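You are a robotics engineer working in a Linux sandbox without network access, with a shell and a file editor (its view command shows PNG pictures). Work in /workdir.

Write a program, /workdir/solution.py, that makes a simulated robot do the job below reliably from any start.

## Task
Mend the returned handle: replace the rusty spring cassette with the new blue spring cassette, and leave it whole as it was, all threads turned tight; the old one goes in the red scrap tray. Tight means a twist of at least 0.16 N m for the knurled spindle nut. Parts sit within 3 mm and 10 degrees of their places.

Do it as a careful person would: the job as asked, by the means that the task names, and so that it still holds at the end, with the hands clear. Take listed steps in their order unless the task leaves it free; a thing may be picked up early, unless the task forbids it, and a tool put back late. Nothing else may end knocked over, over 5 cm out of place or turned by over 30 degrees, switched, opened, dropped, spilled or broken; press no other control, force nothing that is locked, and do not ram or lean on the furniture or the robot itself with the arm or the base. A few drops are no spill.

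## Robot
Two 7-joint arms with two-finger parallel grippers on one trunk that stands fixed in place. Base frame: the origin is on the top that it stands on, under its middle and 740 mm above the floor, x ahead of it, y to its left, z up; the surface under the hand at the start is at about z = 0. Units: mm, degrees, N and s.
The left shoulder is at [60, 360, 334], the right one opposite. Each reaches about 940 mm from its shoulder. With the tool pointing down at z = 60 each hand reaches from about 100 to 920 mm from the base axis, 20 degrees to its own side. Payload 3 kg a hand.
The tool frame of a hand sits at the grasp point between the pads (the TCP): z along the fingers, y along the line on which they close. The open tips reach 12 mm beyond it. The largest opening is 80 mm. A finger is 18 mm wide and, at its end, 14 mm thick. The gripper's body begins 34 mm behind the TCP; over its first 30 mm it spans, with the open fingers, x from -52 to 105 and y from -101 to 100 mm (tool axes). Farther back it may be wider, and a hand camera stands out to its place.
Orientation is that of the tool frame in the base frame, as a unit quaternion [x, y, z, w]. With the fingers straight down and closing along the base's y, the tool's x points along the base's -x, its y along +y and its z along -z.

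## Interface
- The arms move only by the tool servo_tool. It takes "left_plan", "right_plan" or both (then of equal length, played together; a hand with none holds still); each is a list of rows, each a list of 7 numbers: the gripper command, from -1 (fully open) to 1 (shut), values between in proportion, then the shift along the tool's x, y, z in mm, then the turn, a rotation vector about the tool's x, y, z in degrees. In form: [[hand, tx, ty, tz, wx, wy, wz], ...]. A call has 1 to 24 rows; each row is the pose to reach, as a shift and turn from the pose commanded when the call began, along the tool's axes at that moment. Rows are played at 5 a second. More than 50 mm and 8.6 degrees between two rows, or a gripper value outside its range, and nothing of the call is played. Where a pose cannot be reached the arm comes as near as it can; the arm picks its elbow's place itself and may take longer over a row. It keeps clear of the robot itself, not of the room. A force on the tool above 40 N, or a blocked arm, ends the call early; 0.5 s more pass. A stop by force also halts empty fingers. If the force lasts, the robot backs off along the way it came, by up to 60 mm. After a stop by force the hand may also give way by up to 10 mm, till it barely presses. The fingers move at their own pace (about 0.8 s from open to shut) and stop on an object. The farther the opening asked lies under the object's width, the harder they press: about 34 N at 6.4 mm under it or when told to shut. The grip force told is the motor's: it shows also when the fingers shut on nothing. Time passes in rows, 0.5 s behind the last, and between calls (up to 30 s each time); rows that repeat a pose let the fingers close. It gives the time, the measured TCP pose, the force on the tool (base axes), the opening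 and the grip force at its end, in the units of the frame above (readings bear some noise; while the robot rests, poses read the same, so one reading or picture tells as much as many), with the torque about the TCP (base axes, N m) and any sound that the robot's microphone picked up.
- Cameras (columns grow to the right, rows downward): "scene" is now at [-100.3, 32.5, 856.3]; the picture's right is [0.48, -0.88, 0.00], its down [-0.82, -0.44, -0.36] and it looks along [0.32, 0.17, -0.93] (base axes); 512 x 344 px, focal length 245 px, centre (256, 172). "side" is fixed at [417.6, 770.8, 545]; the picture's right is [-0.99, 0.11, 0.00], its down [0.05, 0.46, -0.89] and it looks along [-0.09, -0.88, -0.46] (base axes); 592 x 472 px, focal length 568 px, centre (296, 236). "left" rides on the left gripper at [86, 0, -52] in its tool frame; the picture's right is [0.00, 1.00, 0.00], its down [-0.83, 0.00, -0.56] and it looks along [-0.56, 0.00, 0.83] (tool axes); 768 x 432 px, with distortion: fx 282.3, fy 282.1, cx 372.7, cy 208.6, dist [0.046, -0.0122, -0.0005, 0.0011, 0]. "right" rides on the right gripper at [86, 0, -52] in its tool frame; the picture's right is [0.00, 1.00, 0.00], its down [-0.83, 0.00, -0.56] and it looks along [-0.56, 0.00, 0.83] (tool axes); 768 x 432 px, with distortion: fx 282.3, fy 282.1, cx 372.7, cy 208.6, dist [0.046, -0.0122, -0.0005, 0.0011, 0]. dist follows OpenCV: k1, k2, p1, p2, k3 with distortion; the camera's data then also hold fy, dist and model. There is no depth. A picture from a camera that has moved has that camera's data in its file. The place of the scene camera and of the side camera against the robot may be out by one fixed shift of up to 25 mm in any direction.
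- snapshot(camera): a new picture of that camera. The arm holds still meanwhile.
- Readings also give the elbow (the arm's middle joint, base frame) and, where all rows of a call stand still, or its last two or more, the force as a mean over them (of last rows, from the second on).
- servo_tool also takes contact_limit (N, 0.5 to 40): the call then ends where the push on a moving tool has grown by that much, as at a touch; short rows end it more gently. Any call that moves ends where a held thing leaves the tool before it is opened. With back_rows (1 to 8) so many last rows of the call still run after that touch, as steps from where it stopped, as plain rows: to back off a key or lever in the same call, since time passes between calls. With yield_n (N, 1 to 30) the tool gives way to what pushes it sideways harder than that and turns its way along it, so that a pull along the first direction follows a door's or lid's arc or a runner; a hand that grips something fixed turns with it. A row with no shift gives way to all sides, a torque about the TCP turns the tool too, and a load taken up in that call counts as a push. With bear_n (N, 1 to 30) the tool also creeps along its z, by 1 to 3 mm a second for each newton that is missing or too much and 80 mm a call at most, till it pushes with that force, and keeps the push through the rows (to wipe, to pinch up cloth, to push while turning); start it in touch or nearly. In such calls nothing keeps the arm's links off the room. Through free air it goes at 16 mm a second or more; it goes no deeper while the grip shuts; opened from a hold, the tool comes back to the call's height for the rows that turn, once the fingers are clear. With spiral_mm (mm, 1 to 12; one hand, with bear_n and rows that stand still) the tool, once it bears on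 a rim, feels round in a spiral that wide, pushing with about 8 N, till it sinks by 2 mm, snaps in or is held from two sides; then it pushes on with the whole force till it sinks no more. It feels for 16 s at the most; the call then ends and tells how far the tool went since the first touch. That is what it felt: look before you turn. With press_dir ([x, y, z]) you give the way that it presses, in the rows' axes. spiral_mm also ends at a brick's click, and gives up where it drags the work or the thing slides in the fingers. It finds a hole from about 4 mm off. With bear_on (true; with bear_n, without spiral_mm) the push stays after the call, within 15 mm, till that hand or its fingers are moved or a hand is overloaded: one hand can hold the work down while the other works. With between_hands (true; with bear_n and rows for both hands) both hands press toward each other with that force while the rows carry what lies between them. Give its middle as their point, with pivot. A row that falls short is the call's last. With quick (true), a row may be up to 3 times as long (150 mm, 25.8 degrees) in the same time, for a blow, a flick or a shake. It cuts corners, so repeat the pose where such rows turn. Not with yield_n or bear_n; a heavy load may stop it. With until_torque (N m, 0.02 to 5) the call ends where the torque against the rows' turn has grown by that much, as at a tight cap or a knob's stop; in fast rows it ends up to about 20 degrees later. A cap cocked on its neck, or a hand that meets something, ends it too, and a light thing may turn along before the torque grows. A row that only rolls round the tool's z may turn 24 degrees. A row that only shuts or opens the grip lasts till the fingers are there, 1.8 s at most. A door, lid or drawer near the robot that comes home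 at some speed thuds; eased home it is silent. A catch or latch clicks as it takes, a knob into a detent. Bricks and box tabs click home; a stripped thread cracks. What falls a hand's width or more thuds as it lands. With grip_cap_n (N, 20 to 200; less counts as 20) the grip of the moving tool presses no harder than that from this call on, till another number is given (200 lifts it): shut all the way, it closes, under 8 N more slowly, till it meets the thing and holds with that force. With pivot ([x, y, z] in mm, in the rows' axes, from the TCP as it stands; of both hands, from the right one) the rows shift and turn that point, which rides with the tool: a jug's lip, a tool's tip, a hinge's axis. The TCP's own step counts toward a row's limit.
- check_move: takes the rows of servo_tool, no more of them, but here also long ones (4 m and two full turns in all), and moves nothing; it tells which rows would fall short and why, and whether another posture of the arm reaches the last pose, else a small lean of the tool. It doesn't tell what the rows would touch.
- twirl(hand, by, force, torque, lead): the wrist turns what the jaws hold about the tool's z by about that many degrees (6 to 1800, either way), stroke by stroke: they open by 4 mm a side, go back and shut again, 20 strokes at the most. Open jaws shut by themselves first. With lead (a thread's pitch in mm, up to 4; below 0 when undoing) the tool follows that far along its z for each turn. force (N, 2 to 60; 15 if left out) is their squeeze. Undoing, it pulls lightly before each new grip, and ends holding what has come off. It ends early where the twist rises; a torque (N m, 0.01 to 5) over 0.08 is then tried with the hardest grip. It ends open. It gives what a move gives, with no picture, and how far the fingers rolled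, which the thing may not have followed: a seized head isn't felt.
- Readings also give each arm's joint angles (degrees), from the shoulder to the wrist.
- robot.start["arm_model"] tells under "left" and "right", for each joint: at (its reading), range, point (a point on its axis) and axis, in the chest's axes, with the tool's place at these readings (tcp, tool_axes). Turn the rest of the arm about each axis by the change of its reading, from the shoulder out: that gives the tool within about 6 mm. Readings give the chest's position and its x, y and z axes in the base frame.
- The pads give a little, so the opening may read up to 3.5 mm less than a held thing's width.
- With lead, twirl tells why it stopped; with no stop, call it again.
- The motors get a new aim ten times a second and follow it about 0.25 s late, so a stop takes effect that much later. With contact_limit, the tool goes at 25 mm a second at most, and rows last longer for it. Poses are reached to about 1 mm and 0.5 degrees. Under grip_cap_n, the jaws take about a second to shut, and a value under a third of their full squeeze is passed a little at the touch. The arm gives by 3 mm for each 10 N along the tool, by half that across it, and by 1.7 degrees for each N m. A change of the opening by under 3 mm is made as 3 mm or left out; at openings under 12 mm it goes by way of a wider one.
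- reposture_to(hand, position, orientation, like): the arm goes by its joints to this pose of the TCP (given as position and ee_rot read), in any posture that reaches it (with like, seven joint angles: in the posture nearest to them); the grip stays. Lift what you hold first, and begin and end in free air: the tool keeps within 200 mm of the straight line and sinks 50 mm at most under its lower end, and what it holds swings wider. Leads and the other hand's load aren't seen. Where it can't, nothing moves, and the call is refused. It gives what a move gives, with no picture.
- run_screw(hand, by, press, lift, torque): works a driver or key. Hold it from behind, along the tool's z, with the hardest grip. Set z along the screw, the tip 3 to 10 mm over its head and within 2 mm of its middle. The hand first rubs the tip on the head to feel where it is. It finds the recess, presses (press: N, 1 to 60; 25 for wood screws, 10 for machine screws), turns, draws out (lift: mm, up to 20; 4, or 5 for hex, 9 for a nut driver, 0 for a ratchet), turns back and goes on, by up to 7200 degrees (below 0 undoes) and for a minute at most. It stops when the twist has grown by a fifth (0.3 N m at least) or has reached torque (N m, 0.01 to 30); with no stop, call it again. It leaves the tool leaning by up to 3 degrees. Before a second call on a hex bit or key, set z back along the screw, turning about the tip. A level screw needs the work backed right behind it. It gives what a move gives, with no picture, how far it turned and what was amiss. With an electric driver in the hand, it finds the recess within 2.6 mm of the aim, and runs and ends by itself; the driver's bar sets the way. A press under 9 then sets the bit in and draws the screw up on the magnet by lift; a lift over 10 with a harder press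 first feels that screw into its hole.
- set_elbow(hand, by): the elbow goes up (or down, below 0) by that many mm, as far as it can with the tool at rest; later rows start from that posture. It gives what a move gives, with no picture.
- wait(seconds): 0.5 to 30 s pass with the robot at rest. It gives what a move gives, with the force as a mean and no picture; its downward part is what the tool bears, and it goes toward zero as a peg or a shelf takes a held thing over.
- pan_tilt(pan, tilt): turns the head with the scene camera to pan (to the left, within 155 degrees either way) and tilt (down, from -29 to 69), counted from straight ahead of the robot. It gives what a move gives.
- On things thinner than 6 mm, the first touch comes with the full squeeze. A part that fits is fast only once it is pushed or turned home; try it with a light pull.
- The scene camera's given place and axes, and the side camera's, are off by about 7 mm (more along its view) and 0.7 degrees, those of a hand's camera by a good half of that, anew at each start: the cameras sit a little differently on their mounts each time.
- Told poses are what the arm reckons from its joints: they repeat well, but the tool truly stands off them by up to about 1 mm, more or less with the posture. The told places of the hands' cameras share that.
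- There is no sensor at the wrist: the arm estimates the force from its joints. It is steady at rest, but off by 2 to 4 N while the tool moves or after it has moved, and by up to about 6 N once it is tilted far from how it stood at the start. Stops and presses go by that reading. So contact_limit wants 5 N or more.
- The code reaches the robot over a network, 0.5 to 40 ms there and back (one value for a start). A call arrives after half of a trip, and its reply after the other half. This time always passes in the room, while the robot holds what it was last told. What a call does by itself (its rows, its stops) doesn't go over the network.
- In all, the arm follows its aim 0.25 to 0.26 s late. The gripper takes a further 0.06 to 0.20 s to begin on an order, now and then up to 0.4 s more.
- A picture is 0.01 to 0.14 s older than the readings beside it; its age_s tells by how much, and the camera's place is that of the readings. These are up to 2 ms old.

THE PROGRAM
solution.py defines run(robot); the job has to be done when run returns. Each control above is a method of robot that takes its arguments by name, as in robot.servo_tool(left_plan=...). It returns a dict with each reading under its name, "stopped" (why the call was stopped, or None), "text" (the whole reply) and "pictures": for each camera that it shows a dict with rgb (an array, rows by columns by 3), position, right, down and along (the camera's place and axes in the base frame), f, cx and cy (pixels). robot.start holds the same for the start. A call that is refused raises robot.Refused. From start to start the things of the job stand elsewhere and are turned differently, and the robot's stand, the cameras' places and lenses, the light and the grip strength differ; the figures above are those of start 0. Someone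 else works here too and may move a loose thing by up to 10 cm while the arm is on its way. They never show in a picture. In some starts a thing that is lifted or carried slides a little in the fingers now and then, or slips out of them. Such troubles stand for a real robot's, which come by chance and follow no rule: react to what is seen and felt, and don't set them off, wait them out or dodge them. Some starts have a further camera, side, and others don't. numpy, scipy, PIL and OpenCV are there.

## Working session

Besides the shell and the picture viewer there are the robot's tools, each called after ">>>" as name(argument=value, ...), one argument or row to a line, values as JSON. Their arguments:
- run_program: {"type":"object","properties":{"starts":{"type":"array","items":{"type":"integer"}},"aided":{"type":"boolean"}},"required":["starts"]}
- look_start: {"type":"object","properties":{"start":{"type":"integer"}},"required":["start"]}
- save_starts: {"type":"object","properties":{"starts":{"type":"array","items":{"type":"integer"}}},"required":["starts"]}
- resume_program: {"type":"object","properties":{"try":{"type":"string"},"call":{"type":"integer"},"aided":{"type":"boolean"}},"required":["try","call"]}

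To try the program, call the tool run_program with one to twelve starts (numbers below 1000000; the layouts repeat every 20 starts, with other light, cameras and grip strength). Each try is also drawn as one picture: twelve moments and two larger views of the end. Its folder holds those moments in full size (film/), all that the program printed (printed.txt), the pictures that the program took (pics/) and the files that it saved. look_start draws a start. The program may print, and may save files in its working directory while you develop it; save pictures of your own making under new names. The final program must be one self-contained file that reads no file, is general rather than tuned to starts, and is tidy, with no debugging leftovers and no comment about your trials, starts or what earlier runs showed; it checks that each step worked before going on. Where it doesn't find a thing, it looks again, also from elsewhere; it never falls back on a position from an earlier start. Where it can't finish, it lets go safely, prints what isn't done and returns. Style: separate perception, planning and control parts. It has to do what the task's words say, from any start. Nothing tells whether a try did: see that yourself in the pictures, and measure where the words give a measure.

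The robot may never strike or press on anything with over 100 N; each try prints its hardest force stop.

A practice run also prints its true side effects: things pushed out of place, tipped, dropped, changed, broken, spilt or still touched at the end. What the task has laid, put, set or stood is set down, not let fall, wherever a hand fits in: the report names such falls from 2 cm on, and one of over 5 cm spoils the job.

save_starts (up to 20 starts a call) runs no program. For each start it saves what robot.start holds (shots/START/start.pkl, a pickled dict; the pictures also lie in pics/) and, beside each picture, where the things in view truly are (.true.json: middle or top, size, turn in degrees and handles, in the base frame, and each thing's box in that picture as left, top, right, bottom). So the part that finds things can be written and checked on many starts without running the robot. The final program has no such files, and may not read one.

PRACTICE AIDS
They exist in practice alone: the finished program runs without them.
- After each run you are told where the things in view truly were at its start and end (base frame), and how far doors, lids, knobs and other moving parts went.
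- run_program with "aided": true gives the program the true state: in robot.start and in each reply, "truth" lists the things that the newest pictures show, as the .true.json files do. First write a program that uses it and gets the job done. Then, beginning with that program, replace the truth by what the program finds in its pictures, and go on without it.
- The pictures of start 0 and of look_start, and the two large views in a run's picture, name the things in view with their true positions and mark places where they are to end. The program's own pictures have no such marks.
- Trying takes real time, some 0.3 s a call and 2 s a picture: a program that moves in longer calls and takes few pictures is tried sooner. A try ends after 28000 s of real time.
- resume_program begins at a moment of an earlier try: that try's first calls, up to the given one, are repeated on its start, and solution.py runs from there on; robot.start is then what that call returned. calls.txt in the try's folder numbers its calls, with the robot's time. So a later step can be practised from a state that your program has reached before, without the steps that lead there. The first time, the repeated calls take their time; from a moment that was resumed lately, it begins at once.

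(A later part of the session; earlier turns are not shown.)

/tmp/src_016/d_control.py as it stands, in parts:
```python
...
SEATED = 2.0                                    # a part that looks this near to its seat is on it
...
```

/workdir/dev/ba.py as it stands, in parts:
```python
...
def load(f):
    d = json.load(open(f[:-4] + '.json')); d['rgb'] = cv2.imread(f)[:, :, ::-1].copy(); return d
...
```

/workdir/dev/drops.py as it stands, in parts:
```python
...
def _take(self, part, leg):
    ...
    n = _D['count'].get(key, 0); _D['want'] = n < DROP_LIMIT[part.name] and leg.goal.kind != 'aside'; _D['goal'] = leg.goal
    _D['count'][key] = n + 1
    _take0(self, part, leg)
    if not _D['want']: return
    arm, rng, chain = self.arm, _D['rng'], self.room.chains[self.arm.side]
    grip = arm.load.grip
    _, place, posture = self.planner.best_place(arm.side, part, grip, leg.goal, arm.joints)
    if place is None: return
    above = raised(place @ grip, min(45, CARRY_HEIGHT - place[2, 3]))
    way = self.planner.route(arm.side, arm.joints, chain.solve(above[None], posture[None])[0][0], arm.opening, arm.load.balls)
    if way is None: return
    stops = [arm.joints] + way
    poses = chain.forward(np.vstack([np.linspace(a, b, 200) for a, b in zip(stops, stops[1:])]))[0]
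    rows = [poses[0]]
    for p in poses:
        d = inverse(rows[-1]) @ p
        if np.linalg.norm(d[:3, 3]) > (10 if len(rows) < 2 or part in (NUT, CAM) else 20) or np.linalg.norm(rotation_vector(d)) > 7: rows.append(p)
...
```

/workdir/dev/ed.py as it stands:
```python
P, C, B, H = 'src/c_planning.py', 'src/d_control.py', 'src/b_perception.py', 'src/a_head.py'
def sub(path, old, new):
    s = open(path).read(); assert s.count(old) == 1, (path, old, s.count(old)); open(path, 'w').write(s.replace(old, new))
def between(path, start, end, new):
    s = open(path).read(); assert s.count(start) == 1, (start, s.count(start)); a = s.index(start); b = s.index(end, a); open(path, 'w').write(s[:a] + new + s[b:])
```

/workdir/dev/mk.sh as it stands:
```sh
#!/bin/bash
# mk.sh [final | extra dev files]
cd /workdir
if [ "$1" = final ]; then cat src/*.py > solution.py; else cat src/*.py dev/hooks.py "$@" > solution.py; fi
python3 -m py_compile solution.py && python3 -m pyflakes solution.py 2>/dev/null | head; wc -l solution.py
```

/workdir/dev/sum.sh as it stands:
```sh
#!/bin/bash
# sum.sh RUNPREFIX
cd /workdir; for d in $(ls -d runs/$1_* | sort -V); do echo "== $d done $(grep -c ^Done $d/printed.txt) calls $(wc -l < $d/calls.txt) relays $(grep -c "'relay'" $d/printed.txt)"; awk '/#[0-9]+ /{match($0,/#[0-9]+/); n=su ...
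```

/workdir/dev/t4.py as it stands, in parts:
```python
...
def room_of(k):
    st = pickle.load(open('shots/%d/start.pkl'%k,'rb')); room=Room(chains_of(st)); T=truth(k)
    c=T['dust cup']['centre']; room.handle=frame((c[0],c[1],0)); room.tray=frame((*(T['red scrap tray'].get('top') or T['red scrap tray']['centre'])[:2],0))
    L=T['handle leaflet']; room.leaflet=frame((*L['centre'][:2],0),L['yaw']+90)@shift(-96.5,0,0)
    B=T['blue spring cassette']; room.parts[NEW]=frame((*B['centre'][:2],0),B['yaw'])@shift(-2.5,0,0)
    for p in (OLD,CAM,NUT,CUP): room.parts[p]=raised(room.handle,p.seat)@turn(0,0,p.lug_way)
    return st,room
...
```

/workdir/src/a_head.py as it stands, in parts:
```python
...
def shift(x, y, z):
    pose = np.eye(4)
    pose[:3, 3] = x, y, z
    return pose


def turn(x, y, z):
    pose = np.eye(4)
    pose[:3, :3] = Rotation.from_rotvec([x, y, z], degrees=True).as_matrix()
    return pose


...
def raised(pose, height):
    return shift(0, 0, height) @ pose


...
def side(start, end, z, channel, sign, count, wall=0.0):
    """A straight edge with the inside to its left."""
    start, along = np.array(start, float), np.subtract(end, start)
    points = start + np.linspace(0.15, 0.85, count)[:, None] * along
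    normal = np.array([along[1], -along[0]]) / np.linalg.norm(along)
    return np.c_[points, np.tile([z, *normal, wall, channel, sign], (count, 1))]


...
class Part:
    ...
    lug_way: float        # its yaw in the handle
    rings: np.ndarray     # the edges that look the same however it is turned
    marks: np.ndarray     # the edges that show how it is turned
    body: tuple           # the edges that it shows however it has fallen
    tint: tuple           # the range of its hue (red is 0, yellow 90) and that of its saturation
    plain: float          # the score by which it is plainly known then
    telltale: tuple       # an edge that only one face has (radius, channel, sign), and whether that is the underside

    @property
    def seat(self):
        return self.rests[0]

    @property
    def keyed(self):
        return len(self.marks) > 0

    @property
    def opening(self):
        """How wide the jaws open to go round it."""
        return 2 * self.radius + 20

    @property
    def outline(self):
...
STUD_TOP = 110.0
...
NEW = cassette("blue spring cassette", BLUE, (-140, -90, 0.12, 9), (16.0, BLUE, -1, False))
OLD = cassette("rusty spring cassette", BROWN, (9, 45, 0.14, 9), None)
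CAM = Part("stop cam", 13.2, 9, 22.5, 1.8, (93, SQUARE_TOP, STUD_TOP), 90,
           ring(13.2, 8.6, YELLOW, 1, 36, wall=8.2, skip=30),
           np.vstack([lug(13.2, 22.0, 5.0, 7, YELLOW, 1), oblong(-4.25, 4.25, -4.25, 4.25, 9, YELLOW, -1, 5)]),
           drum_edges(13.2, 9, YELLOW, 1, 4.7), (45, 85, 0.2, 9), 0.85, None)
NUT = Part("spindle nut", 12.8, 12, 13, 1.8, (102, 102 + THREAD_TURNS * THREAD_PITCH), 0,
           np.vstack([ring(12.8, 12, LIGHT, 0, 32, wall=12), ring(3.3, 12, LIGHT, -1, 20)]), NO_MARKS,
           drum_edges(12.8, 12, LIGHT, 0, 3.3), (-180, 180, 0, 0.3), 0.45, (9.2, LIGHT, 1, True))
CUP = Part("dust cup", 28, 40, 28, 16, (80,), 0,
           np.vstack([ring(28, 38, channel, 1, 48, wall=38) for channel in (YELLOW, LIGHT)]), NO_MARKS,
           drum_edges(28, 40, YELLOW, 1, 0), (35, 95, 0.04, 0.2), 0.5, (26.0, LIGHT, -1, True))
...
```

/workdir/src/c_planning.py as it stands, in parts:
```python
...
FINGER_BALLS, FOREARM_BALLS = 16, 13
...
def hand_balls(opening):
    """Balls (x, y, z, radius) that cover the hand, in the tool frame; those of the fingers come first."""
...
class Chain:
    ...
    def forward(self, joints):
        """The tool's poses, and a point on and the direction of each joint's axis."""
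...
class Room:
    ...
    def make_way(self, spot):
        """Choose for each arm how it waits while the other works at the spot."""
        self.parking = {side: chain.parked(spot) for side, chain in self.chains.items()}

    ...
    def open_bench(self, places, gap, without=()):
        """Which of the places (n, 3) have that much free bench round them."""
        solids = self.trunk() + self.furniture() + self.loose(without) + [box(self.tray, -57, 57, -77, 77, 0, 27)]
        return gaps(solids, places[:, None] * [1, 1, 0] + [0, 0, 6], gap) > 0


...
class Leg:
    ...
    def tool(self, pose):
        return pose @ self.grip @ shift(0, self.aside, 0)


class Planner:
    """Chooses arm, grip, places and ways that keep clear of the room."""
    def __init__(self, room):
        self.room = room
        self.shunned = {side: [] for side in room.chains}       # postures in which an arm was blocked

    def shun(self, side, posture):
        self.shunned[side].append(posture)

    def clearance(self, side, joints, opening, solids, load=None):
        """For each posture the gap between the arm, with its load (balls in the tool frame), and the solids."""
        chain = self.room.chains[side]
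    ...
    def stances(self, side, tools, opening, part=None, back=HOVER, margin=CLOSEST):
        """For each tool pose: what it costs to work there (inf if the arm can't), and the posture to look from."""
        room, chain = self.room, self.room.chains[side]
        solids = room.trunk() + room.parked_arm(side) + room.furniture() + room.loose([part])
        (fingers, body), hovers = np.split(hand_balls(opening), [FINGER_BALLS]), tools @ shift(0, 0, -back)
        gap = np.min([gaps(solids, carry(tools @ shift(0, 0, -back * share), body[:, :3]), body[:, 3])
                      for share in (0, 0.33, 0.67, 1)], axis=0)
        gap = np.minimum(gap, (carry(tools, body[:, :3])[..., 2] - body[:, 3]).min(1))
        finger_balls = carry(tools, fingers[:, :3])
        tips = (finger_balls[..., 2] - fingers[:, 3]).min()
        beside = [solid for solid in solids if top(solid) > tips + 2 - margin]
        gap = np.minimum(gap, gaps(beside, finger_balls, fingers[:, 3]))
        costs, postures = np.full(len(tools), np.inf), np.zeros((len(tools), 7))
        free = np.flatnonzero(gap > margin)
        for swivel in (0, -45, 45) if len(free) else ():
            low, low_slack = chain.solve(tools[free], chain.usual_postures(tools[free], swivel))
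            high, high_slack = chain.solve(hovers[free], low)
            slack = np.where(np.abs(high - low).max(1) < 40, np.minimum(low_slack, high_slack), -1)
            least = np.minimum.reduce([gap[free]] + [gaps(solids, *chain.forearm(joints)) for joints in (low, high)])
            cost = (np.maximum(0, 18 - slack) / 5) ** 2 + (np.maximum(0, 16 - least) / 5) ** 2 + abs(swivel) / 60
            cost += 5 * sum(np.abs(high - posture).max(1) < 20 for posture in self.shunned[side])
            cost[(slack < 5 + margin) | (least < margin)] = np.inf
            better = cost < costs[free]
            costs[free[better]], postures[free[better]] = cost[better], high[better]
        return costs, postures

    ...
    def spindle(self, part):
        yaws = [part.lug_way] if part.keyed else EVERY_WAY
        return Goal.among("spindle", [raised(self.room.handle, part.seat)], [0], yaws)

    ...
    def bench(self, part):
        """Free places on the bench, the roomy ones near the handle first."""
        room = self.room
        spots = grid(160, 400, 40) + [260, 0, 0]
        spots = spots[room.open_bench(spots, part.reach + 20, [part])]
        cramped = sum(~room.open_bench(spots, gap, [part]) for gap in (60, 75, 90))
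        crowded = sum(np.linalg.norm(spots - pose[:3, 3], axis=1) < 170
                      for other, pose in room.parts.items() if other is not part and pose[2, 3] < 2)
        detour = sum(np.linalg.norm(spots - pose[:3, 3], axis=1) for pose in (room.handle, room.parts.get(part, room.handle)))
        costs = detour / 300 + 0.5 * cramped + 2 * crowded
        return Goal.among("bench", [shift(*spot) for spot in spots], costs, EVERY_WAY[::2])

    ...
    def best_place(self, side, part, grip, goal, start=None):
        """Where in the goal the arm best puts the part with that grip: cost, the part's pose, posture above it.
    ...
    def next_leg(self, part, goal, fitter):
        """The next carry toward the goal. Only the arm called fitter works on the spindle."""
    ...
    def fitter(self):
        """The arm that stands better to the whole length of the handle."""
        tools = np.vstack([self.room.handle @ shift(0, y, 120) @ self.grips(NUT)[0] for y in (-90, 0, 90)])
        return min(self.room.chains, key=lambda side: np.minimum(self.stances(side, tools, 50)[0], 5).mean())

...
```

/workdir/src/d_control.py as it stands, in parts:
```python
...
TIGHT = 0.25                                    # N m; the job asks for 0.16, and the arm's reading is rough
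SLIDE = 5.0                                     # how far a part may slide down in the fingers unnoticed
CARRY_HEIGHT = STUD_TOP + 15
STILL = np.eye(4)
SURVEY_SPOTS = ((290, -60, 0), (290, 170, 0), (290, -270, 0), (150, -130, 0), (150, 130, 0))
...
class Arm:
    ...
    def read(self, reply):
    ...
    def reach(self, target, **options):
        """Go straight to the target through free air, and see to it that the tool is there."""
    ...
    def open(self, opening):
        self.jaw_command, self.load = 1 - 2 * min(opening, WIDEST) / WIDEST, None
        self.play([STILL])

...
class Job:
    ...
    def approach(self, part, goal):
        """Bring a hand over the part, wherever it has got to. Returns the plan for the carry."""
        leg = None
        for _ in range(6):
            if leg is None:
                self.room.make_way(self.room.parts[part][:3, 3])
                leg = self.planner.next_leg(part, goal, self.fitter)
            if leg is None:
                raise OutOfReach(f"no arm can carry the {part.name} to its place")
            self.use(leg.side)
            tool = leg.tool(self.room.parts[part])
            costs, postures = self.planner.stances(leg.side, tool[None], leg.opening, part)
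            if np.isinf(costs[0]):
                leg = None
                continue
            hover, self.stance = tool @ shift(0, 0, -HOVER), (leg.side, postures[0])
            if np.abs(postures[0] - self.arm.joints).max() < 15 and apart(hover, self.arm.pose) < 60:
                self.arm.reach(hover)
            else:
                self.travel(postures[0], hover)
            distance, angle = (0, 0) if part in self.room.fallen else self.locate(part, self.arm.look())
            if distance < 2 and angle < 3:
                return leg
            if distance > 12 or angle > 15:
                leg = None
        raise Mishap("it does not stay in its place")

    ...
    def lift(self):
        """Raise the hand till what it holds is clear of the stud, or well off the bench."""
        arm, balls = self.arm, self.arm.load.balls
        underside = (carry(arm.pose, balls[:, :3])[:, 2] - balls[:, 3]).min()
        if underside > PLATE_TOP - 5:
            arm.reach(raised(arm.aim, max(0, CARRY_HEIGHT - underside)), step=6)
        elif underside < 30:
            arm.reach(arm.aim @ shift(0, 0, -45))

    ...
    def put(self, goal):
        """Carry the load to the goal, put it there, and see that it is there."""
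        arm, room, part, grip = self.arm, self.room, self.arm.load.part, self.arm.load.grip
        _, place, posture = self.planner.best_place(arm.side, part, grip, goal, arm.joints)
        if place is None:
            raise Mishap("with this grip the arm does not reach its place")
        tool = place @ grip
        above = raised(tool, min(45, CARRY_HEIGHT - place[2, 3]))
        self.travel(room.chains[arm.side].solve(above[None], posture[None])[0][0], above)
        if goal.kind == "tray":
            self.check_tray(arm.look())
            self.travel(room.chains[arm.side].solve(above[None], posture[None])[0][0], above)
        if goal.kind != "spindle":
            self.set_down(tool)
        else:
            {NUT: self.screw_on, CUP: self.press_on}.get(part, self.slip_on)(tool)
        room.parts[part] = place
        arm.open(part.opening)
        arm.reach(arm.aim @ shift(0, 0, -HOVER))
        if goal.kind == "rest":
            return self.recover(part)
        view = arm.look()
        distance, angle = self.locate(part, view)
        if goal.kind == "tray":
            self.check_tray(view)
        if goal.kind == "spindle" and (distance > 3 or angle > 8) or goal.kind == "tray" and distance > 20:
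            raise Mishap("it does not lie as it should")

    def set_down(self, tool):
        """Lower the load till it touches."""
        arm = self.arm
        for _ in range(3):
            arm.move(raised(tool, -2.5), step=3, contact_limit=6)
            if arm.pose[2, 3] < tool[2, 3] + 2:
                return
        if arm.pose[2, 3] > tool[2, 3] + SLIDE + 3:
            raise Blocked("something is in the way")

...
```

View /workdir/runs/035_start54/film.png

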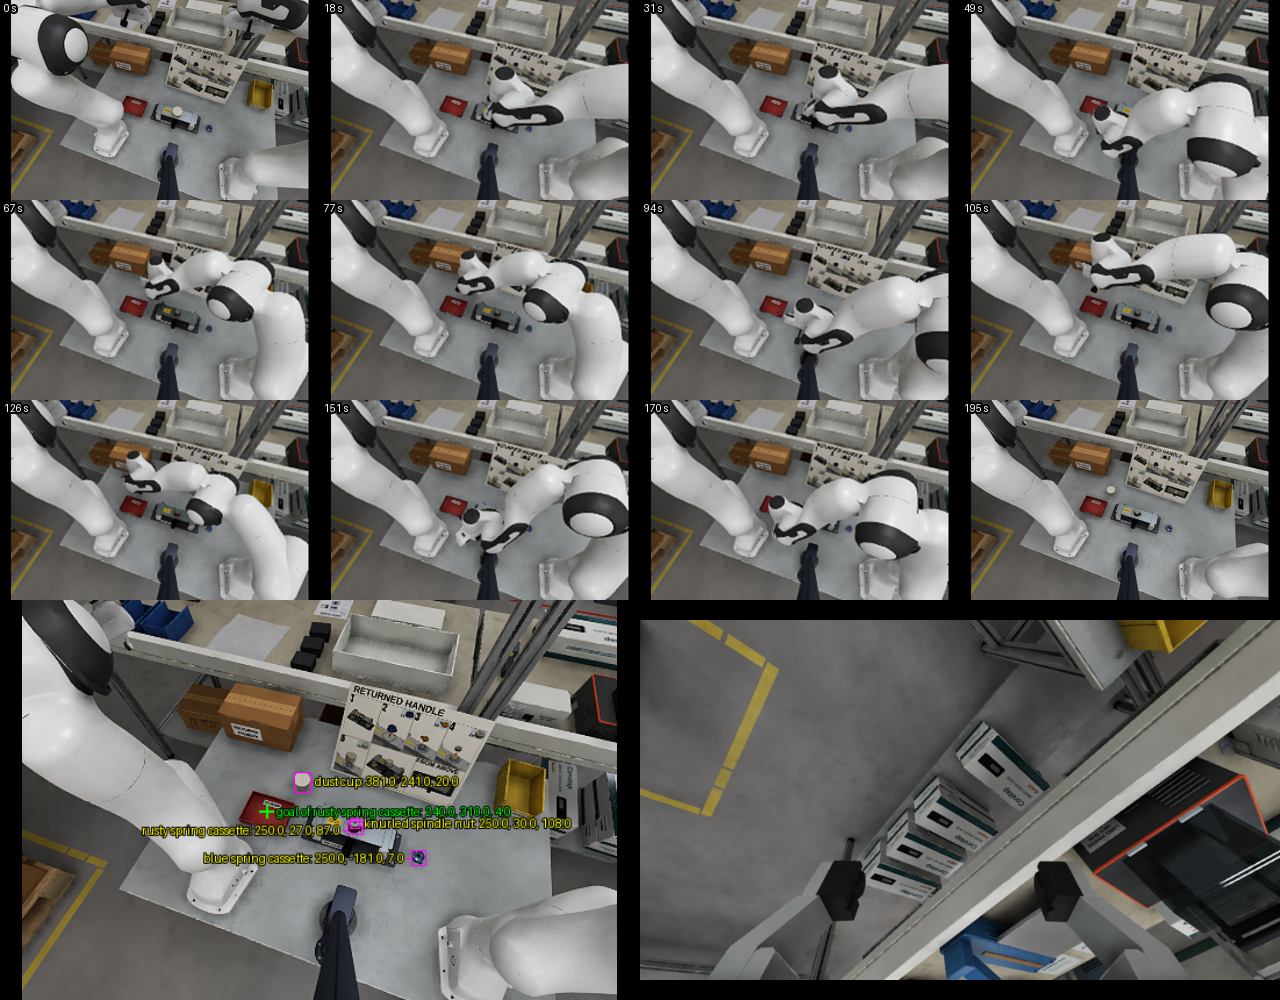

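```bash
cd /workdir; python3 - <<'EOF'
exec(open('dev/ed.py').read())
sub(H, '''    @property
    def outline(self):''', '''    @property
    def play(self):
        """How far it can slide down in the fingers before they lose it."""
        return self.height - self.rise

    @property
    def outline(self):''')
sub(C, '''SLIDE = 5.0                                     # how far a part may slide down in the fingers unnoticed
CARRY_HEIGHT = STUD_TOP + 15
''', '''SEATED = 5.0                                    # how far above its seat a part may seem to be, having slid in the fingers
CARRY_HEIGHT = STUD_TOP + 7                     # for a part that has slid as far as it can
''')
sub(C, 'arm.reach(raised(arm.aim, max(0, CARRY_HEIGHT - underside)), step=6)', 'arm.reach(raised(arm.aim, max(0, CARRY_HEIGHT + arm.load.part.play - underside)), step=6)')
sub(C, 'arm.reach(arm.aim @ shift(0, 0, -45))', 'arm.reach(arm.aim @ shift(0, 0, -35 - arm.load.part.play))')
sub(C, 'above = raised(tool, min(45, CARRY_HEIGHT - place[2, 3]))', 'above = raised(tool, part.play + min(36, CARRY_HEIGHT - place[2, 3]))')
sub(C, '''        if arm.pose[2, 3] > tool[2, 3] + SLIDE + 3:''', '''        if arm.pose[2, 3] > tool[2, 3] + arm.load.part.play + 1:''')
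sub(C, '''        """Lower the load till it touches."""''', '''        """Lower the load till it touches, which is early if it has slid in the fingers."""''')
s = open(C).read().replace('tool[2, 3] + SLIDE', 'tool[2, 3] + SEATED'); open(C, 'w').write(s)
sub(C, '''        leg = None
        for _ in range(6):
            if leg is None:''', '''        leg = None
        for look in range(6):
            if leg is None:''')
sub(C, 'if distance < 2 and angle < 3:', 'if distance < 2 and angle < 3 + look:')
sub(P, '''        (fingers, body), hovers = np.split(hand_balls(opening), [FINGER_BALLS]), tools @ shift(0, 0, -back)
''', '''        (fingers, body), hovers = np.split(hand_balls(opening), [FINGER_BALLS]), tools @ shift(0, 0, -back)
        if part is not None and opening > part.opening:
            fingers = np.vstack([hand_balls(width)[:FINGER_BALLS] for width in np.linspace(part.opening, opening, 3)])
''')
sub(P, '''        self.shunned = {side: [] for side in room.chains}       # postures in which an arm was blocked

    def shun(self, side, posture):
        self.shunned[side].append(posture)
''', '''        self.shunned = {side: [] for side in room.chains}       # postures in which an arm was blocked
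        self.shunned_places = []

    def shun(self, side, posture):
        self.shunned[side].append(posture)
        self.shunned_places.append(self.room.chains[side].forward(posture)[0][0, :3, 3] * [1, 1, 0])
''')
sub(P, '''        costs = detour / 300 + 0.5 * cramped + 2 * crowded
''', '''        shunned = sum(np.linalg.norm(spots - place, axis=1) < 70 for place in self.shunned_places)
        costs = detour / 300 + 0.5 * cramped + 2 * crowded + 4 * shunned
''')
EOF
grep -n "min(45" dev/drops.py; sed -i 's/min(45, CARRY_HEIGHT - place\[2, 3\])/part.play + min(36, CARRY_HEIGHT - place[2, 3])/' dev/drops.py; dev/mk.sh; cat dev/t4all.sh; sed -n 1,60p dev/t4.py
```

```text
18:    above = raised(place @ grip, min(45, CARRY_HEIGHT - place[2, 3]))
1973 solution.py
#!/bin/bash
cd /workdir; OMP_NUM_THREADS=1 python3 dev/t4.py $1 > /tmp/t4_a.txt 2>&1 & OMP_NUM_THREADS=1 python3 dev/t4.py $2 > /tmp/t4_b.txt 2>&1; wait
cat /tmp/t4_a.txt /tmp/t4_b.txt | grep -v "dust .* [012]\.[0-9] " | cut -c1-190
exec(open('/workdir/dev/tp.py').read())
def truth(k):
    T={}
    for f in glob.glob('shots/%d/pics/*.true.json'%k):
        for t in json.load(open(f))['things']: T[t['name']]=t
    return T
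def room_of(k):
    st = pickle.load(open('shots/%d/start.pkl'%k,'rb')); room=Room(chains_of(st)); T=truth(k)
    c=T['dust cup']['centre']; room.handle=frame((c[0],c[1],0)); room.tray=frame((*(T['red scrap tray'].get('top') or T['red scrap tray']['centre'])[:2],0))
    L=T['handle leaflet']; room.leaflet=frame((*L['centre'][:2],0),L['yaw']+90)@shift(-96.5,0,0)
    B=T['blue spring cassette']; room.parts[NEW]=frame((*B['centre'][:2],0),B['yaw'])@shift(-2.5,0,0)
    for p in (OLD,CAM,NUT,CUP): room.parts[p]=raised(room.handle,p.seat)@turn(0,0,p.lug_way)
    return st,room
def desc(T): return '(%.0f,%.0f,%.0f y%.0f l%.0f)'%(*T[:3,3],wrap(heading(T)+180),tilt(T))
if __name__=='__main__':
  for k in map(int,sys.argv[1:]):
    st,room=room_of(k); P=Planner(room); t=time.time(); fit=P.fitter(); print('==',k,fit,xyz(room.handle),'leaf',xyz(room.leaflet), 'new',xyz(room.parts[NEW]))
    for part,goal in [(CUP,P.bench),(NUT,P.plate),(CAM,P.plate),(OLD,P.tray),(NEW,P.spindle),(CAM,P.spindle),(NUT,P.spindle),(CUP,P.spindle)]:
        g=goal(part)
        for n in range(3):
            t=time.time(); room.make_way(room.parts[part][:3,3]); leg=P.next_leg(part,g,fit)
            if leg is None: print('   NONE',part.name); break
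            src=leg.tool(room.parts[part]); c,q=P.stances(leg.side,src[None],leg.opening,part)
            c2,place,q2=P.best_place(leg.side,part,leg.grip,leg.goal,q[0]); room.parts.pop(part)
            way=P.route(leg.side,q[0],q2,part.opening); room.parts[part]=place
            if part in (NEW,OLD,CUP) or leg.cost>1 or way is None: print('   %-5s %-5s %.1f'%(part.name[:5],leg.side,leg.cost),desc(src),round(leg.aside),'->',desc(place@leg.grip),q[0].round(),q2.round(),'hops',way and len(way),'%.1fs'%(time.time()-t))
            if leg.goal is g: break
```

```bash
cd /workdir; cat > dev/t30.py <<'EOF'
# blue cassette moved at random: is there a plan?
exec(open('/workdir/dev/t4.py').read().split("if __name__")[0])
N=int(sys.argv[1])
for k in map(int,sys.argv[2:]):
    rng=np.random.default_rng(k); st,room=room_of(k); P=Planner(room); fit=P.fitter(); home=room.parts[NEW]
    for part,goal in [(CUP,P.bench),(NUT,P.plate),(CAM,P.plate)]:
        g=goal(part); room.make_way(room.parts[part][:3,3]); leg=P.next_leg(part,g,fit); room.parts[part]=P.best_place(leg.side,part,leg.grip,leg.goal)[1]
    room.parts[OLD]=raised(room.tray,4); base=dict(room.parts); out=[]
    for n in range(N):
        room.parts=dict(base)
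        while n:
            a=rng.uniform(0,360); p=shift(*(turn(0,0,a)[:3,0]*rng.uniform(40,100)))@home
            if room.open_bench(p[None,:3,3],27,[NEW])[0]: room.parts[NEW]=p; break
        at=room.parts[NEW]; g=P.spindle(NEW); txt=''
        for _ in range(3):
            room.make_way(room.parts[NEW][:3,3]); leg=P.next_leg(NEW,g,fit)
            if leg is None: txt+=' NONE(%.0f,%.0f rel %.0f,%.0f)'%(*at[:2,3],*(at-room.handle)[:2,3]); break
            txt+='%s%.0f%s'%(leg.side[0],leg.cost,'a' if leg.aside else '')
            if leg.goal is g: break
            room.parts[NEW]=P.best_place(leg.side,NEW,leg.grip,leg.goal)[1]
        out.append(txt)
    print(k,fit,' '.join(out),flush=True)
EOF
(OMP_NUM_THREADS=1 timeout 560 python3 dev/t30.py 6 0 1 2 3 4 5 6 7 8 9 > /tmp/a.txt 2>&1 &  OMP_NUM_THREADS=1 timeout 560 python3 dev/t30.py 6 10 11 12 13 14 15 16 17 18 19 > /tmp/b.txt 2>&1; wait); cat /tmp/a.txt /tmp/b.txt
```

```text
0 left l21al2  NONE(-16,-201 rel -216,-131) l10l0  NONE(-45,-211 rel -245,-141) l25al2 l2
1 left l0 l0 l4 l1l0 l0 l0
2 left l12al0 l8l1 l13l1 l6l1 l23al0 l16al1
3 left l2l0 l8l0 l2 l5 l6 l4
4 left l0 l3 l0 l0 l1 l3l0
5 right l10r4 l12r4 l27ar4 l7r1 l11r2 l6r1
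6 left l10l0 l4 l6l0 l6l0 l5l0 l2
7 left l0 l4l0 l0 l0 l0 l1
8 left l5 l0 l3 l3 l2 l0
9 left l4 l3l0 l4l0 l0 l6 l1
10 left l3l0 l3l0 l0 l1 l2 l4l0
11 left l1 l1 l5 l2 l0 l0
12 left l6 l7  NONE(417,76 rel 117,96) l12al0 l5l0 l8l0
13 left l0 l4 l2 l1 l8l0 l5l0
14 right l7r0 l5r0 l5r0 l5r0 l4r0 l4r0
15 right l14r0  NONE(3,-194 rel -247,-224) l24ar0 l15r0 l17ar0  NONE(-60,-84 rel -310,-114)
16 right r5r1 l4r0 r0 r6r1 r2 r6r1
17 left l14al0  NONE(143,-16 rel -107,4) r9l0  NONE(111,-15 rel -139,5) r6l0  NONE(136,-11 rel -114,9)
18 left l8al0 l9al0 l10l0 l10al0 r11l0 l9al0
19 right l4r0 l7r0 l6r0 r7r0 l4r0 r7r0
```

>>> run_program(
  starts=[46,54,60,62,65,66,72,74,75,77,78,79],
  aided=true,
)

```text
start 46: the program ran to its end; ended at 813 s after 281 calls; force stops 0; side effects: none; picture: runs/036_start46/film.png
truly, at the start (base frame, mm): blue spring cassette middle [212.0, 18.0, 7.0], turned -126.0 degrees; dust cup middle [300.0, -20.0, 100.0], turned -90.0 degrees; red scrap tray top [290.0, 260.0, 4.0], turned -90.0 degrees; returns carton middle [620.0, 410.0, 65.0], turned -88.0 degrees; red scrap tray middle [290.0, 260.0, 13.0], turned -90.0 degrees; handle leaflet middle [503.0, 8.0, 133.0], turned -81.0 degrees; foam block middle [870.0, 340.0, 130.0]; test bin middle [620.0, -500.0, 38.0], turned -93.0 degrees
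truly, at the end (base frame, mm): blue spring cassette middle [300.0, -23.0, 87.0], turned -90.0 degrees; dust cup middle [300.0, -20.0, 100.0], turned -105.0 degrees; rusty spring cassette middle [306.0, 261.0, 11.0], turned -2.0 degrees; red scrap tray top [290.0, 260.0, 4.0], turned -90.0 degrees; test bin middle [620.0, -500.0, 38.0], turned -93.0 degrees
....................................................................................................................................................................................................................................................................................................................................................................................................................................................................................................................................................................................................................................................................................................................................................................................................................................................................................................................................................................................................................................................................................................................................................................................................................................................................................................................................................................................................................................................................................................................................................................................................................................................................................................................................................................................................................................................................................................................................................................................................................................................................................................................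...............................................................................................................................................................................................................................................................................................................................................................................................................................................................................

start 54: the program ran to its end; ended at 686 s after 214 calls; force stops 0; side effects: none; picture: runs/036_start54/film.png
truly, at the start (base frame, mm): blue spring cassette middle [250.0, -181.0, 7.0], turned -146.0 degrees; dust cup middle [250.0, 30.0, 100.0], turned -90.0 degrees; red scrap tray top [240.0, 310.0, 4.0], turned -90.0 degrees; returns carton middle [570.0, 460.0, 65.0], turned -88.0 degrees; handle leaflet middle [553.0, -47.0, 133.0], turned -93.0 degrees; foam block middle [820.0, 390.0, 130.0]; foam block middle [920.0, 390.0, 130.0]
truly, at the end (base frame, mm): blue spring cassette middle [250.0, 28.0, 87.0], turned -90.0 degrees; dust cup middle [250.0, 30.0, 100.0], turned 15.0 degrees; rusty spring cassette middle [239.0, 304.0, 11.0], turned -31.0 degrees; red scrap tray top [240.0, 310.0, 4.0], turned -90.0 degrees; returns carton middle [570.0, 460.0, 65.0], turned -88.0 degrees
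................................................................................................................................................................................................................................................................................................................................................................................................................................................................................................................................................................................................................................................................................................................................................................................................................................................................................................................................................................................................................................................................................................................................................................................................................................................................................................................................................................................................................................................................................................................................................................................................................................................................................................................................................................................................................................................................................................................................................................................................................................................................................................................................................................................................................................................................................................................................................................................................................................................................................................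...................................................................................................

start 60: the program ran to its end; ended at 766 s after 251 calls; force stops 0; side effects: none; picture: runs/036_start60/film.png
truly, at the start (base frame, mm): blue spring cassette middle [23.0, -157.0, 7.0], turned 40.0 degrees; dust cup middle [200.0, -70.0, 100.0], turned -90.0 degrees; red scrap tray top [190.0, 210.0, 4.0], turned -90.0 degrees; foam block middle [770.0, 290.0, 130.0]; foam block middle [870.0, 290.0, 130.0]; test bin middle [520.0, -550.0, 38.0], turned -93.0 degrees; handle leaflet middle [484.0, -49.0, 133.0], turned -87.0 degrees; returns carton middle [520.0, 360.0, 65.0], turned -88.0 degrees; open lock box middle [900.0, -30.0, 155.0], turned 90.0 degrees
truly, at the end (base frame, mm): blue spring cassette middle [200.0, -73.0, 87.0], turned -90.0 degrees; dust cup middle [200.0, -70.0, 100.0], turned -150.0 degrees; rusty spring cassette middle [186.0, 213.0, 11.0], turned 150.0 degrees; red scrap tray top [190.0, 210.0, 4.0], turned -90.0 degrees
....................................................................................................................................................................................................................................................................................................................................................................................................................................................................................................................................................................................................................................................................................................................................................................................................................................................................................................................................................................................................................................................................................................................................................................................................................................................................................................................................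...............................................................................................................................................................................................................................................................................................................................................................................................................................................................................................................................................................................................................................................................................................................................................................................................................................................................................................................................................................................................................................................................................................................................................................................................................................................................

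start 62: the program ran to its end; ended at 813 s after 266 calls; force stops 0; side effects: none; picture: runs/036_start62/film.png
truly, at the start (base frame, mm): blue spring cassette middle [183.0, -262.0, 7.0], turned -34.0 degrees; dust cup middle [250.0, -20.0, 100.0], turned -90.0 degrees; red scrap tray top [240.0, 260.0, 4.0], turned -90.0 degrees; foam block middle [820.0, 340.0, 130.0]; returns carton middle [570.0, 410.0, 65.0], turned -88.0 degrees; handle leaflet middle [439.0, -103.0, 133.0], turned -100.0 degrees; foam block middle [920.0, 340.0, 130.0]; test bin middle [570.0, -500.0, 38.0], turned -93.0 degrees
truly, at the end (base frame, mm): blue spring cassette middle [250.0, -22.0, 87.0], turned -90.0 degrees; dust cup middle [250.0, -20.0, 100.0], turned -60.0 degrees; rusty spring cassette middle [232.0, 265.0, 11.0], turned 150.0 degrees; red scrap tray top [240.0, 260.0, 4.0], turned -90.0 degrees
.......................................................................................................................................................................................................................................................................................................................................................................................................................................................................................................................................................................................................................................................................................................................................................................................................................................................................................................................................................................................................................................................................................................................................................................................................................................................................................................................................................................................................................................................................................................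............................................................................................................................................................................................................................................................................................................................................................................................................................................................................................................................................................................................................................................................................................................................................................................................................................................................................................................................................................................................................................................................................................

start 65: the program ran to its end; ended at 767 s after 277 calls; force stops 0; side effects: none; picture: runs/036_start65/film.png
truly, at the start (base frame, mm): blue spring cassette middle [192.0, -250.0, 7.0], turned -164.0 degrees; dust cup middle [250.0, 80.0, 100.0], turned -90.0 degrees; red scrap tray top [240.0, 360.0, 4.0], turned -90.0 degrees; returns carton middle [570.0, 510.0, 65.0], turned -88.0 degrees; foam block middle [820.0, 440.0, 130.0]; handle leaflet middle [460.0, 124.0, 133.0], turned -90.0 degrees; red scrap tray middle [240.0, 360.0, 13.0], turned -90.0 degrees; foam block middle [920.0, 440.0, 130.0]
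truly, at the end (base frame, mm): blue spring cassette middle [250.0, 77.0, 87.0], turned -89.0 degrees; dust cup middle [250.0, 80.0, 100.0], turned -150.0 degrees; rusty spring cassette middle [244.0, 354.0, 11.0], turned -3.0 degrees; red scrap tray top [240.0, 360.0, 4.0], turned -90.0 degrees; returns carton middle [570.0, 510.0, 65.0], turned -88.0 degrees
.................................................................................................................................................................................................................................................................................................................................................................................................................................................................................................................................................................................................................................................................................................................................................................................................................................................................................................................................................................................................................................................................................................................................................................................................................................................................................................................................................................................................................................................................................................................................................................................................................................................................................................................................................................................................................................................................................................................................................................................................................................................................................................................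..................................................................................................................................................................................................................................................................................................................................................................................................................................................................................

start 66: the program ran to its end; ended at 651 s after 188 calls; force stops 0; side effects: none; picture: runs/036_start66/film.png
truly, at the start (base frame, mm): blue spring cassette middle [212.0, 18.0, 7.0], turned -126.0 degrees; dust cup middle [300.0, -20.0, 100.0], turned -90.0 degrees; red scrap tray top [290.0, 260.0, 4.0], turned -90.0 degrees; returns carton middle [620.0, 410.0, 65.0], turned -88.0 degrees; handle leaflet middle [503.0, 8.0, 133.0], turned -81.0 degrees; foam block middle [870.0, 340.0, 130.0]; test bin middle [620.0, -500.0, 38.0], turned -93.0 degrees
truly, at the end (base frame, mm): blue spring cassette middle [300.0, -22.0, 87.0], turned -91.0 degrees; dust cup middle [300.0, -20.0, 100.0], turned -60.0 degrees; rusty spring cassette middle [308.0, 260.0, 11.0], turned 1.0 degrees; red scrap tray top [290.0, 260.0, 4.0], turned -90.0 degrees
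................................................................................................................................................................................................................................................................................................................................................................................................................................................................................................................................................................................................................................................................................................................................................................................................................................................................................................................................................................................................................................................................................................................................................................................................................................................................................................................................................................................................................................................................................................................................................................................................................................................................................................................................................................................................................................................................................................................................................................................................................................................................................................................................................................................................................................................................................................................................................................................................................................................................................................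...................................................................................................

start 72: the program ran to its end; ended at 620 s after 168 calls; force stops 0; side effects: none; picture: runs/036_start72/film.png
truly, at the start (base frame, mm): blue spring cassette middle [396.0, 30.0, 7.0], turned 148.0 degrees; dust cup middle [300.0, -20.0, 100.0], turned -90.0 degrees; red scrap tray top [290.0, 260.0, 4.0], turned -90.0 degrees; handle leaflet middle [576.0, -1.0, 133.0], turned -80.0 degrees; returns carton middle [620.0, 410.0, 65.0], turned -88.0 degrees; red scrap tray middle [290.0, 260.0, 13.0], turned -90.0 degrees
truly, at the end (base frame, mm): blue spring cassette middle [300.0, -23.0, 87.0], turned -91.0 degrees; dust cup middle [300.0, -20.0, 100.0], turned -91.0 degrees; rusty spring cassette middle [305.0, 248.0, 11.0], turned -5.0 degrees; red scrap tray top [290.0, 260.0, 4.0], turned -90.0 degrees
.....................................................................................................................................................................................................................................................................................................................................................................................................................................................................................................................................................................................................................................................................................................................................................................................................................................................................................................................................................................................................................................................................................................................................................................................................................................................................................................................................................................................................................................................................................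..............................................................................................................................................................................................................................................................................................................................................................................................................................................................................................................................................................................................................................................................................................................................................................................................................................................................................................................................................................................................................................................................................................................

start 74: the program ran to its end; ended at 675 s after 215 calls; force stops 0; side effects: none; picture: runs/036_start74/film.png
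truly, at the start (base frame, mm): blue spring cassette middle [250.0, -181.0, 7.0], turned -146.0 degrees; dust cup middle [250.0, 30.0, 100.0], turned -90.0 degrees; red scrap tray top [240.0, 310.0, 4.0], turned -90.0 degrees; returns carton middle [570.0, 460.0, 65.0], turned -88.0 degrees; handle leaflet middle [553.0, -47.0, 133.0], turned -93.0 degrees; foam block middle [820.0, 390.0, 130.0]; test bin middle [570.0, -450.0, 38.0], turned -93.0 degrees; foam block middle [920.0, 390.0, 130.0]; red scrap tray middle [240.0, 310.0, 13.0], turned -90.0 degrees
truly, at the end (base frame, mm): blue spring cassette middle [250.0, 28.0, 87.0], turned -89.0 degrees; dust cup middle [250.0, 30.0, 100.0], turned -150.0 degrees; rusty spring cassette middle [242.0, 307.0, 11.0], turned -28.0 degrees; red scrap tray top [240.0, 310.0, 4.0], turned -90.0 degrees; returns carton middle [570.0, 460.0, 65.0], turned -88.0 degrees
..................................................................................................................................................................................................................................................................................................................................................................................................................................................................................................................................................................................................................................................................................................................................................................................................................................................................................................................................................................................................................................................................................................................................................................................................................................................................................................................................................................................................................................................................................................................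.................................................................................................................................................................................................................................................................................................................................................................................................................................................................................................................................................................................................................................................................................................................................................................................................................................................................................................................................................................................................................................................................................

start 75: the program ran to its end; ended at 995 s after 417 calls; force stops 0; side effects: none; picture: runs/036_start75/film.png
truly, at the start (base frame, mm): blue spring cassette middle [37.0, -111.0, 7.0], turned -15.0 degrees; dust cup middle [250.0, 30.0, 100.0], turned -90.0 degrees; red scrap tray top [240.0, 310.0, 4.0], turned -90.0 degrees; handle leaflet middle [457.0, -33.0, 133.0], turned -101.0 degrees; returns carton middle [570.0, 460.0, 65.0], turned -88.0 degrees; foam block middle [820.0, 390.0, 130.0]
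truly, at the end (base frame, mm): blue spring cassette middle [250.0, 28.0, 87.0], turned -89.0 degrees; dust cup middle [250.0, 30.0, 100.0], turned -164.0 degrees; rusty spring cassette middle [235.0, 310.0, 11.0], turned -29.0 degrees; red scrap tray top [240.0, 310.0, 4.0], turned -90.0 degrees; returns carton middle [570.0, 460.0, 65.0], turned -88.0 degrees
................................................................................................................................................................................................................................................................................................................................................................................................................................................................................................................................................................................................................................................................................................................................................................................................................................................................................................................................................................................................................................................................................................................................................................................................................................................................................................................................................................................................................................................................................................................................................................................................................................................................................................................................................................................................................................................................................................................................................................................................................................................................................................................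...................................................................................................................................................................................................................................................................................................................................................................................................................................................................................

start 77: the program ran to its end; ended at 957 s after 349 calls; force stops 0; side effects: none; picture: runs/036_start77/film.png
truly, at the start (base frame, mm): blue spring cassette middle [115.0, 28.0, 7.0], turned 88.0 degrees; dust cup middle [250.0, -20.0, 100.0], turned -90.0 degrees; red scrap tray top [240.0, 260.0, 4.0], turned -90.0 degrees; handle leaflet middle [499.0, -11.0, 133.0], turned -90.0 degrees; returns carton middle [570.0, 410.0, 65.0], turned -88.0 degrees; foam block middle [820.0, 340.0, 130.0]; foam block middle [920.0, 340.0, 130.0]
truly, at the end (base frame, mm): blue spring cassette middle [250.0, -22.0, 87.0], turned -90.0 degrees; dust cup middle [250.0, -20.0, 100.0], turned -165.0 degrees; rusty spring cassette middle [259.0, 267.0, 11.0], turned 0.0 degrees; red scrap tray top [240.0, 260.0, 4.0], turned -90.0 degrees
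................................................................................................................................................................................................................................................................................................................................................................................................................................................................................................................................................................................................................................................................................................................................................................................................................................................................................................................................................................................................................................................................................................................................................................................................................................................................................................................................................................................................................................................................................................................................................................................................................................................................................................................................................................................................................................................................................................................................................................................................................................................................................................................................................................................................................................................................................................................................................................................................................................................................................................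...................................................................................................

start 78: the program ran to its end; ended at 643 s after 193 calls; force stops 0; side effects: none; picture: runs/036_start78/film.png
truly, at the start (base frame, mm): blue spring cassette middle [359.0, -122.0, 7.0], turned -111.0 degrees; dust cup middle [250.0, -170.0, 100.0], turned -90.0 degrees; red scrap tray top [240.0, 110.0, 4.0], turned -90.0 degrees; handle leaflet middle [531.0, -184.0, 133.0], turned -96.0 degrees; foam block middle [820.0, 190.0, 130.0]; open lock box middle [950.0, -130.0, 155.0], turned 90.0 degrees; returns carton middle [570.0, 260.0, 65.0], turned -88.0 degrees; foam block middle [920.0, 190.0, 130.0]
truly, at the end (base frame, mm): blue spring cassette middle [250.0, -173.0, 87.0], turned -89.0 degrees; dust cup middle [250.0, -170.0, 100.0], turned -75.0 degrees; rusty spring cassette middle [248.0, 109.0, 11.0], turned -2.0 degrees; red scrap tray top [240.0, 110.0, 4.0], turned -90.0 degrees; test bin middle [570.0, -650.0, 38.0], turned -93.0 degrees
..............................................................................................................................................................................................................................................................................................................................................................................................................................................................................................................................................................................................................................................................................................................................................................................................................................................................................................................................................................................................................................................................................................................................................................................................................................................................................................................................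.....................................................................................................................................................................................................................................................................................................................................................................................................................................................................................................................................................................................................................................................................................................................................................................................................................................................................................................................................................................................................................................................................................................................................................................................................................................................................

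start 79: the program ran to its end; ended at 669 s after 208 calls; force stops 0; side effects: none; picture: runs/036_start79/film.png
truly, at the start (base frame, mm): blue spring cassette middle [182.0, -147.0, 7.0], turned 120.0 degrees; dust cup middle [300.0, 30.0, 100.0], turned -90.0 degrees; red scrap tray top [290.0, 310.0, 4.0], turned -90.0 degrees; handle leaflet middle [501.0, -48.0, 133.0], turned -103.0 degrees; returns carton middle [620.0, 460.0, 65.0], turned -88.0 degrees; red scrap tray middle [290.0, 310.0, 13.0], turned -90.0 degrees; open lock box middle [1000.0, 70.0, 155.0], turned 90.0 degrees
truly, at the end (base frame, mm): blue spring cassette middle [300.0, 27.0, 87.0], turned -91.0 degrees; dust cup middle [300.0, 30.0, 100.0], turned -150.0 degrees; rusty spring cassette middle [291.0, 309.0, 11.0], turned -28.0 degrees; red scrap tray top [290.0, 310.0, 4.0], turned -90.0 degrees
......................................................................................................................................................................................................................................................................................................................................................................................................................................................................................................................................................................................................................................................................................................................................................................................................................................................................................................................................................................................................................................................................................................................................................................................................................................................................................................................................................................................................................................................................................................................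.............................................................................................................................................................................................................................................................................................................................................................................................................................................................................................................................................................................................................................................................................................................................................................................................................................................................................................................................................................................................................................................................................
```

```bash
cd /workdir && ls && cp -r src bak/src_036 && dev/sum.sh 036 2>&1 | head -60; wc -l src/*.py
```

```text
__pycache__
bak
dev
pics
runs
shots
solution.py
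src
start0
v
== runs/036_start46 done 9 calls 279 relays 1
   #84    #84 look left {'rust': ([329.0, 169.0, 328.0], -4.0, 4)}
   #84 The rusty: the tray has been moved.
   #107    REFUSED reposture_to left [ 170. -351.  204.] [  72.   30.   10.  104.  -57.   27. -108.] it found no way there; nothing moved
   #111    REFUSED reposture_to left [ 179. -375.  195.] [  68.   35.   14.   99.  -51.   25. -126.] it found no way there; nothing moved
== runs/036_start54 done 9 calls 214 relays 1
== runs/036_start60 done 9 calls 251 relays 2
== runs/036_start62 done 9 calls 266 relays 2
   #237 The dust cup: it is not seen where it should be.
== runs/036_start65 done 9 calls 276 relays 3
   #85    REFUSED reposture_to right [155. 236. 289.] [ 67.  15.  17. 106. -11.  65. -98.] it found no way there; nothing moved
   #89 The blue: the hand fell short of its place.
   #146 The blue: the jaws did not close on it.
== runs/036_start66 done 9 calls 188 relays 1
== runs/036_start72 done 9 calls 168 relays 0
== runs/036_start74 done 9 calls 215 relays 1
== runs/036_start75 done 9 calls 417 relays 5
   #76 The rusty: the tray has been moved.
   #203 The blue: there is no free way for the arm.
   #228 The blue: there is no free way for the arm.
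   #256 The blue: there is no free way for the arm.
   #279 The blue: the hand was stopped on its way.
   #319 The blue: it has slipped out of the fingers.
== runs/036_start77 done 9 calls 349 relays 1
   #191 The dust cup: it is not seen where it should be.
== runs/036_start78 done 9 calls 193 relays 1
   #89    #89 look left {'rust': ([330.0, 170.0, 329.0], -2.0, 14)}
== runs/036_start79 done 9 calls 208 relays 1
  247 src/a_head.py
  441 src/b_perception.py
  569 src/c_planning.py
  611 src/d_control.py
 1868 total
```

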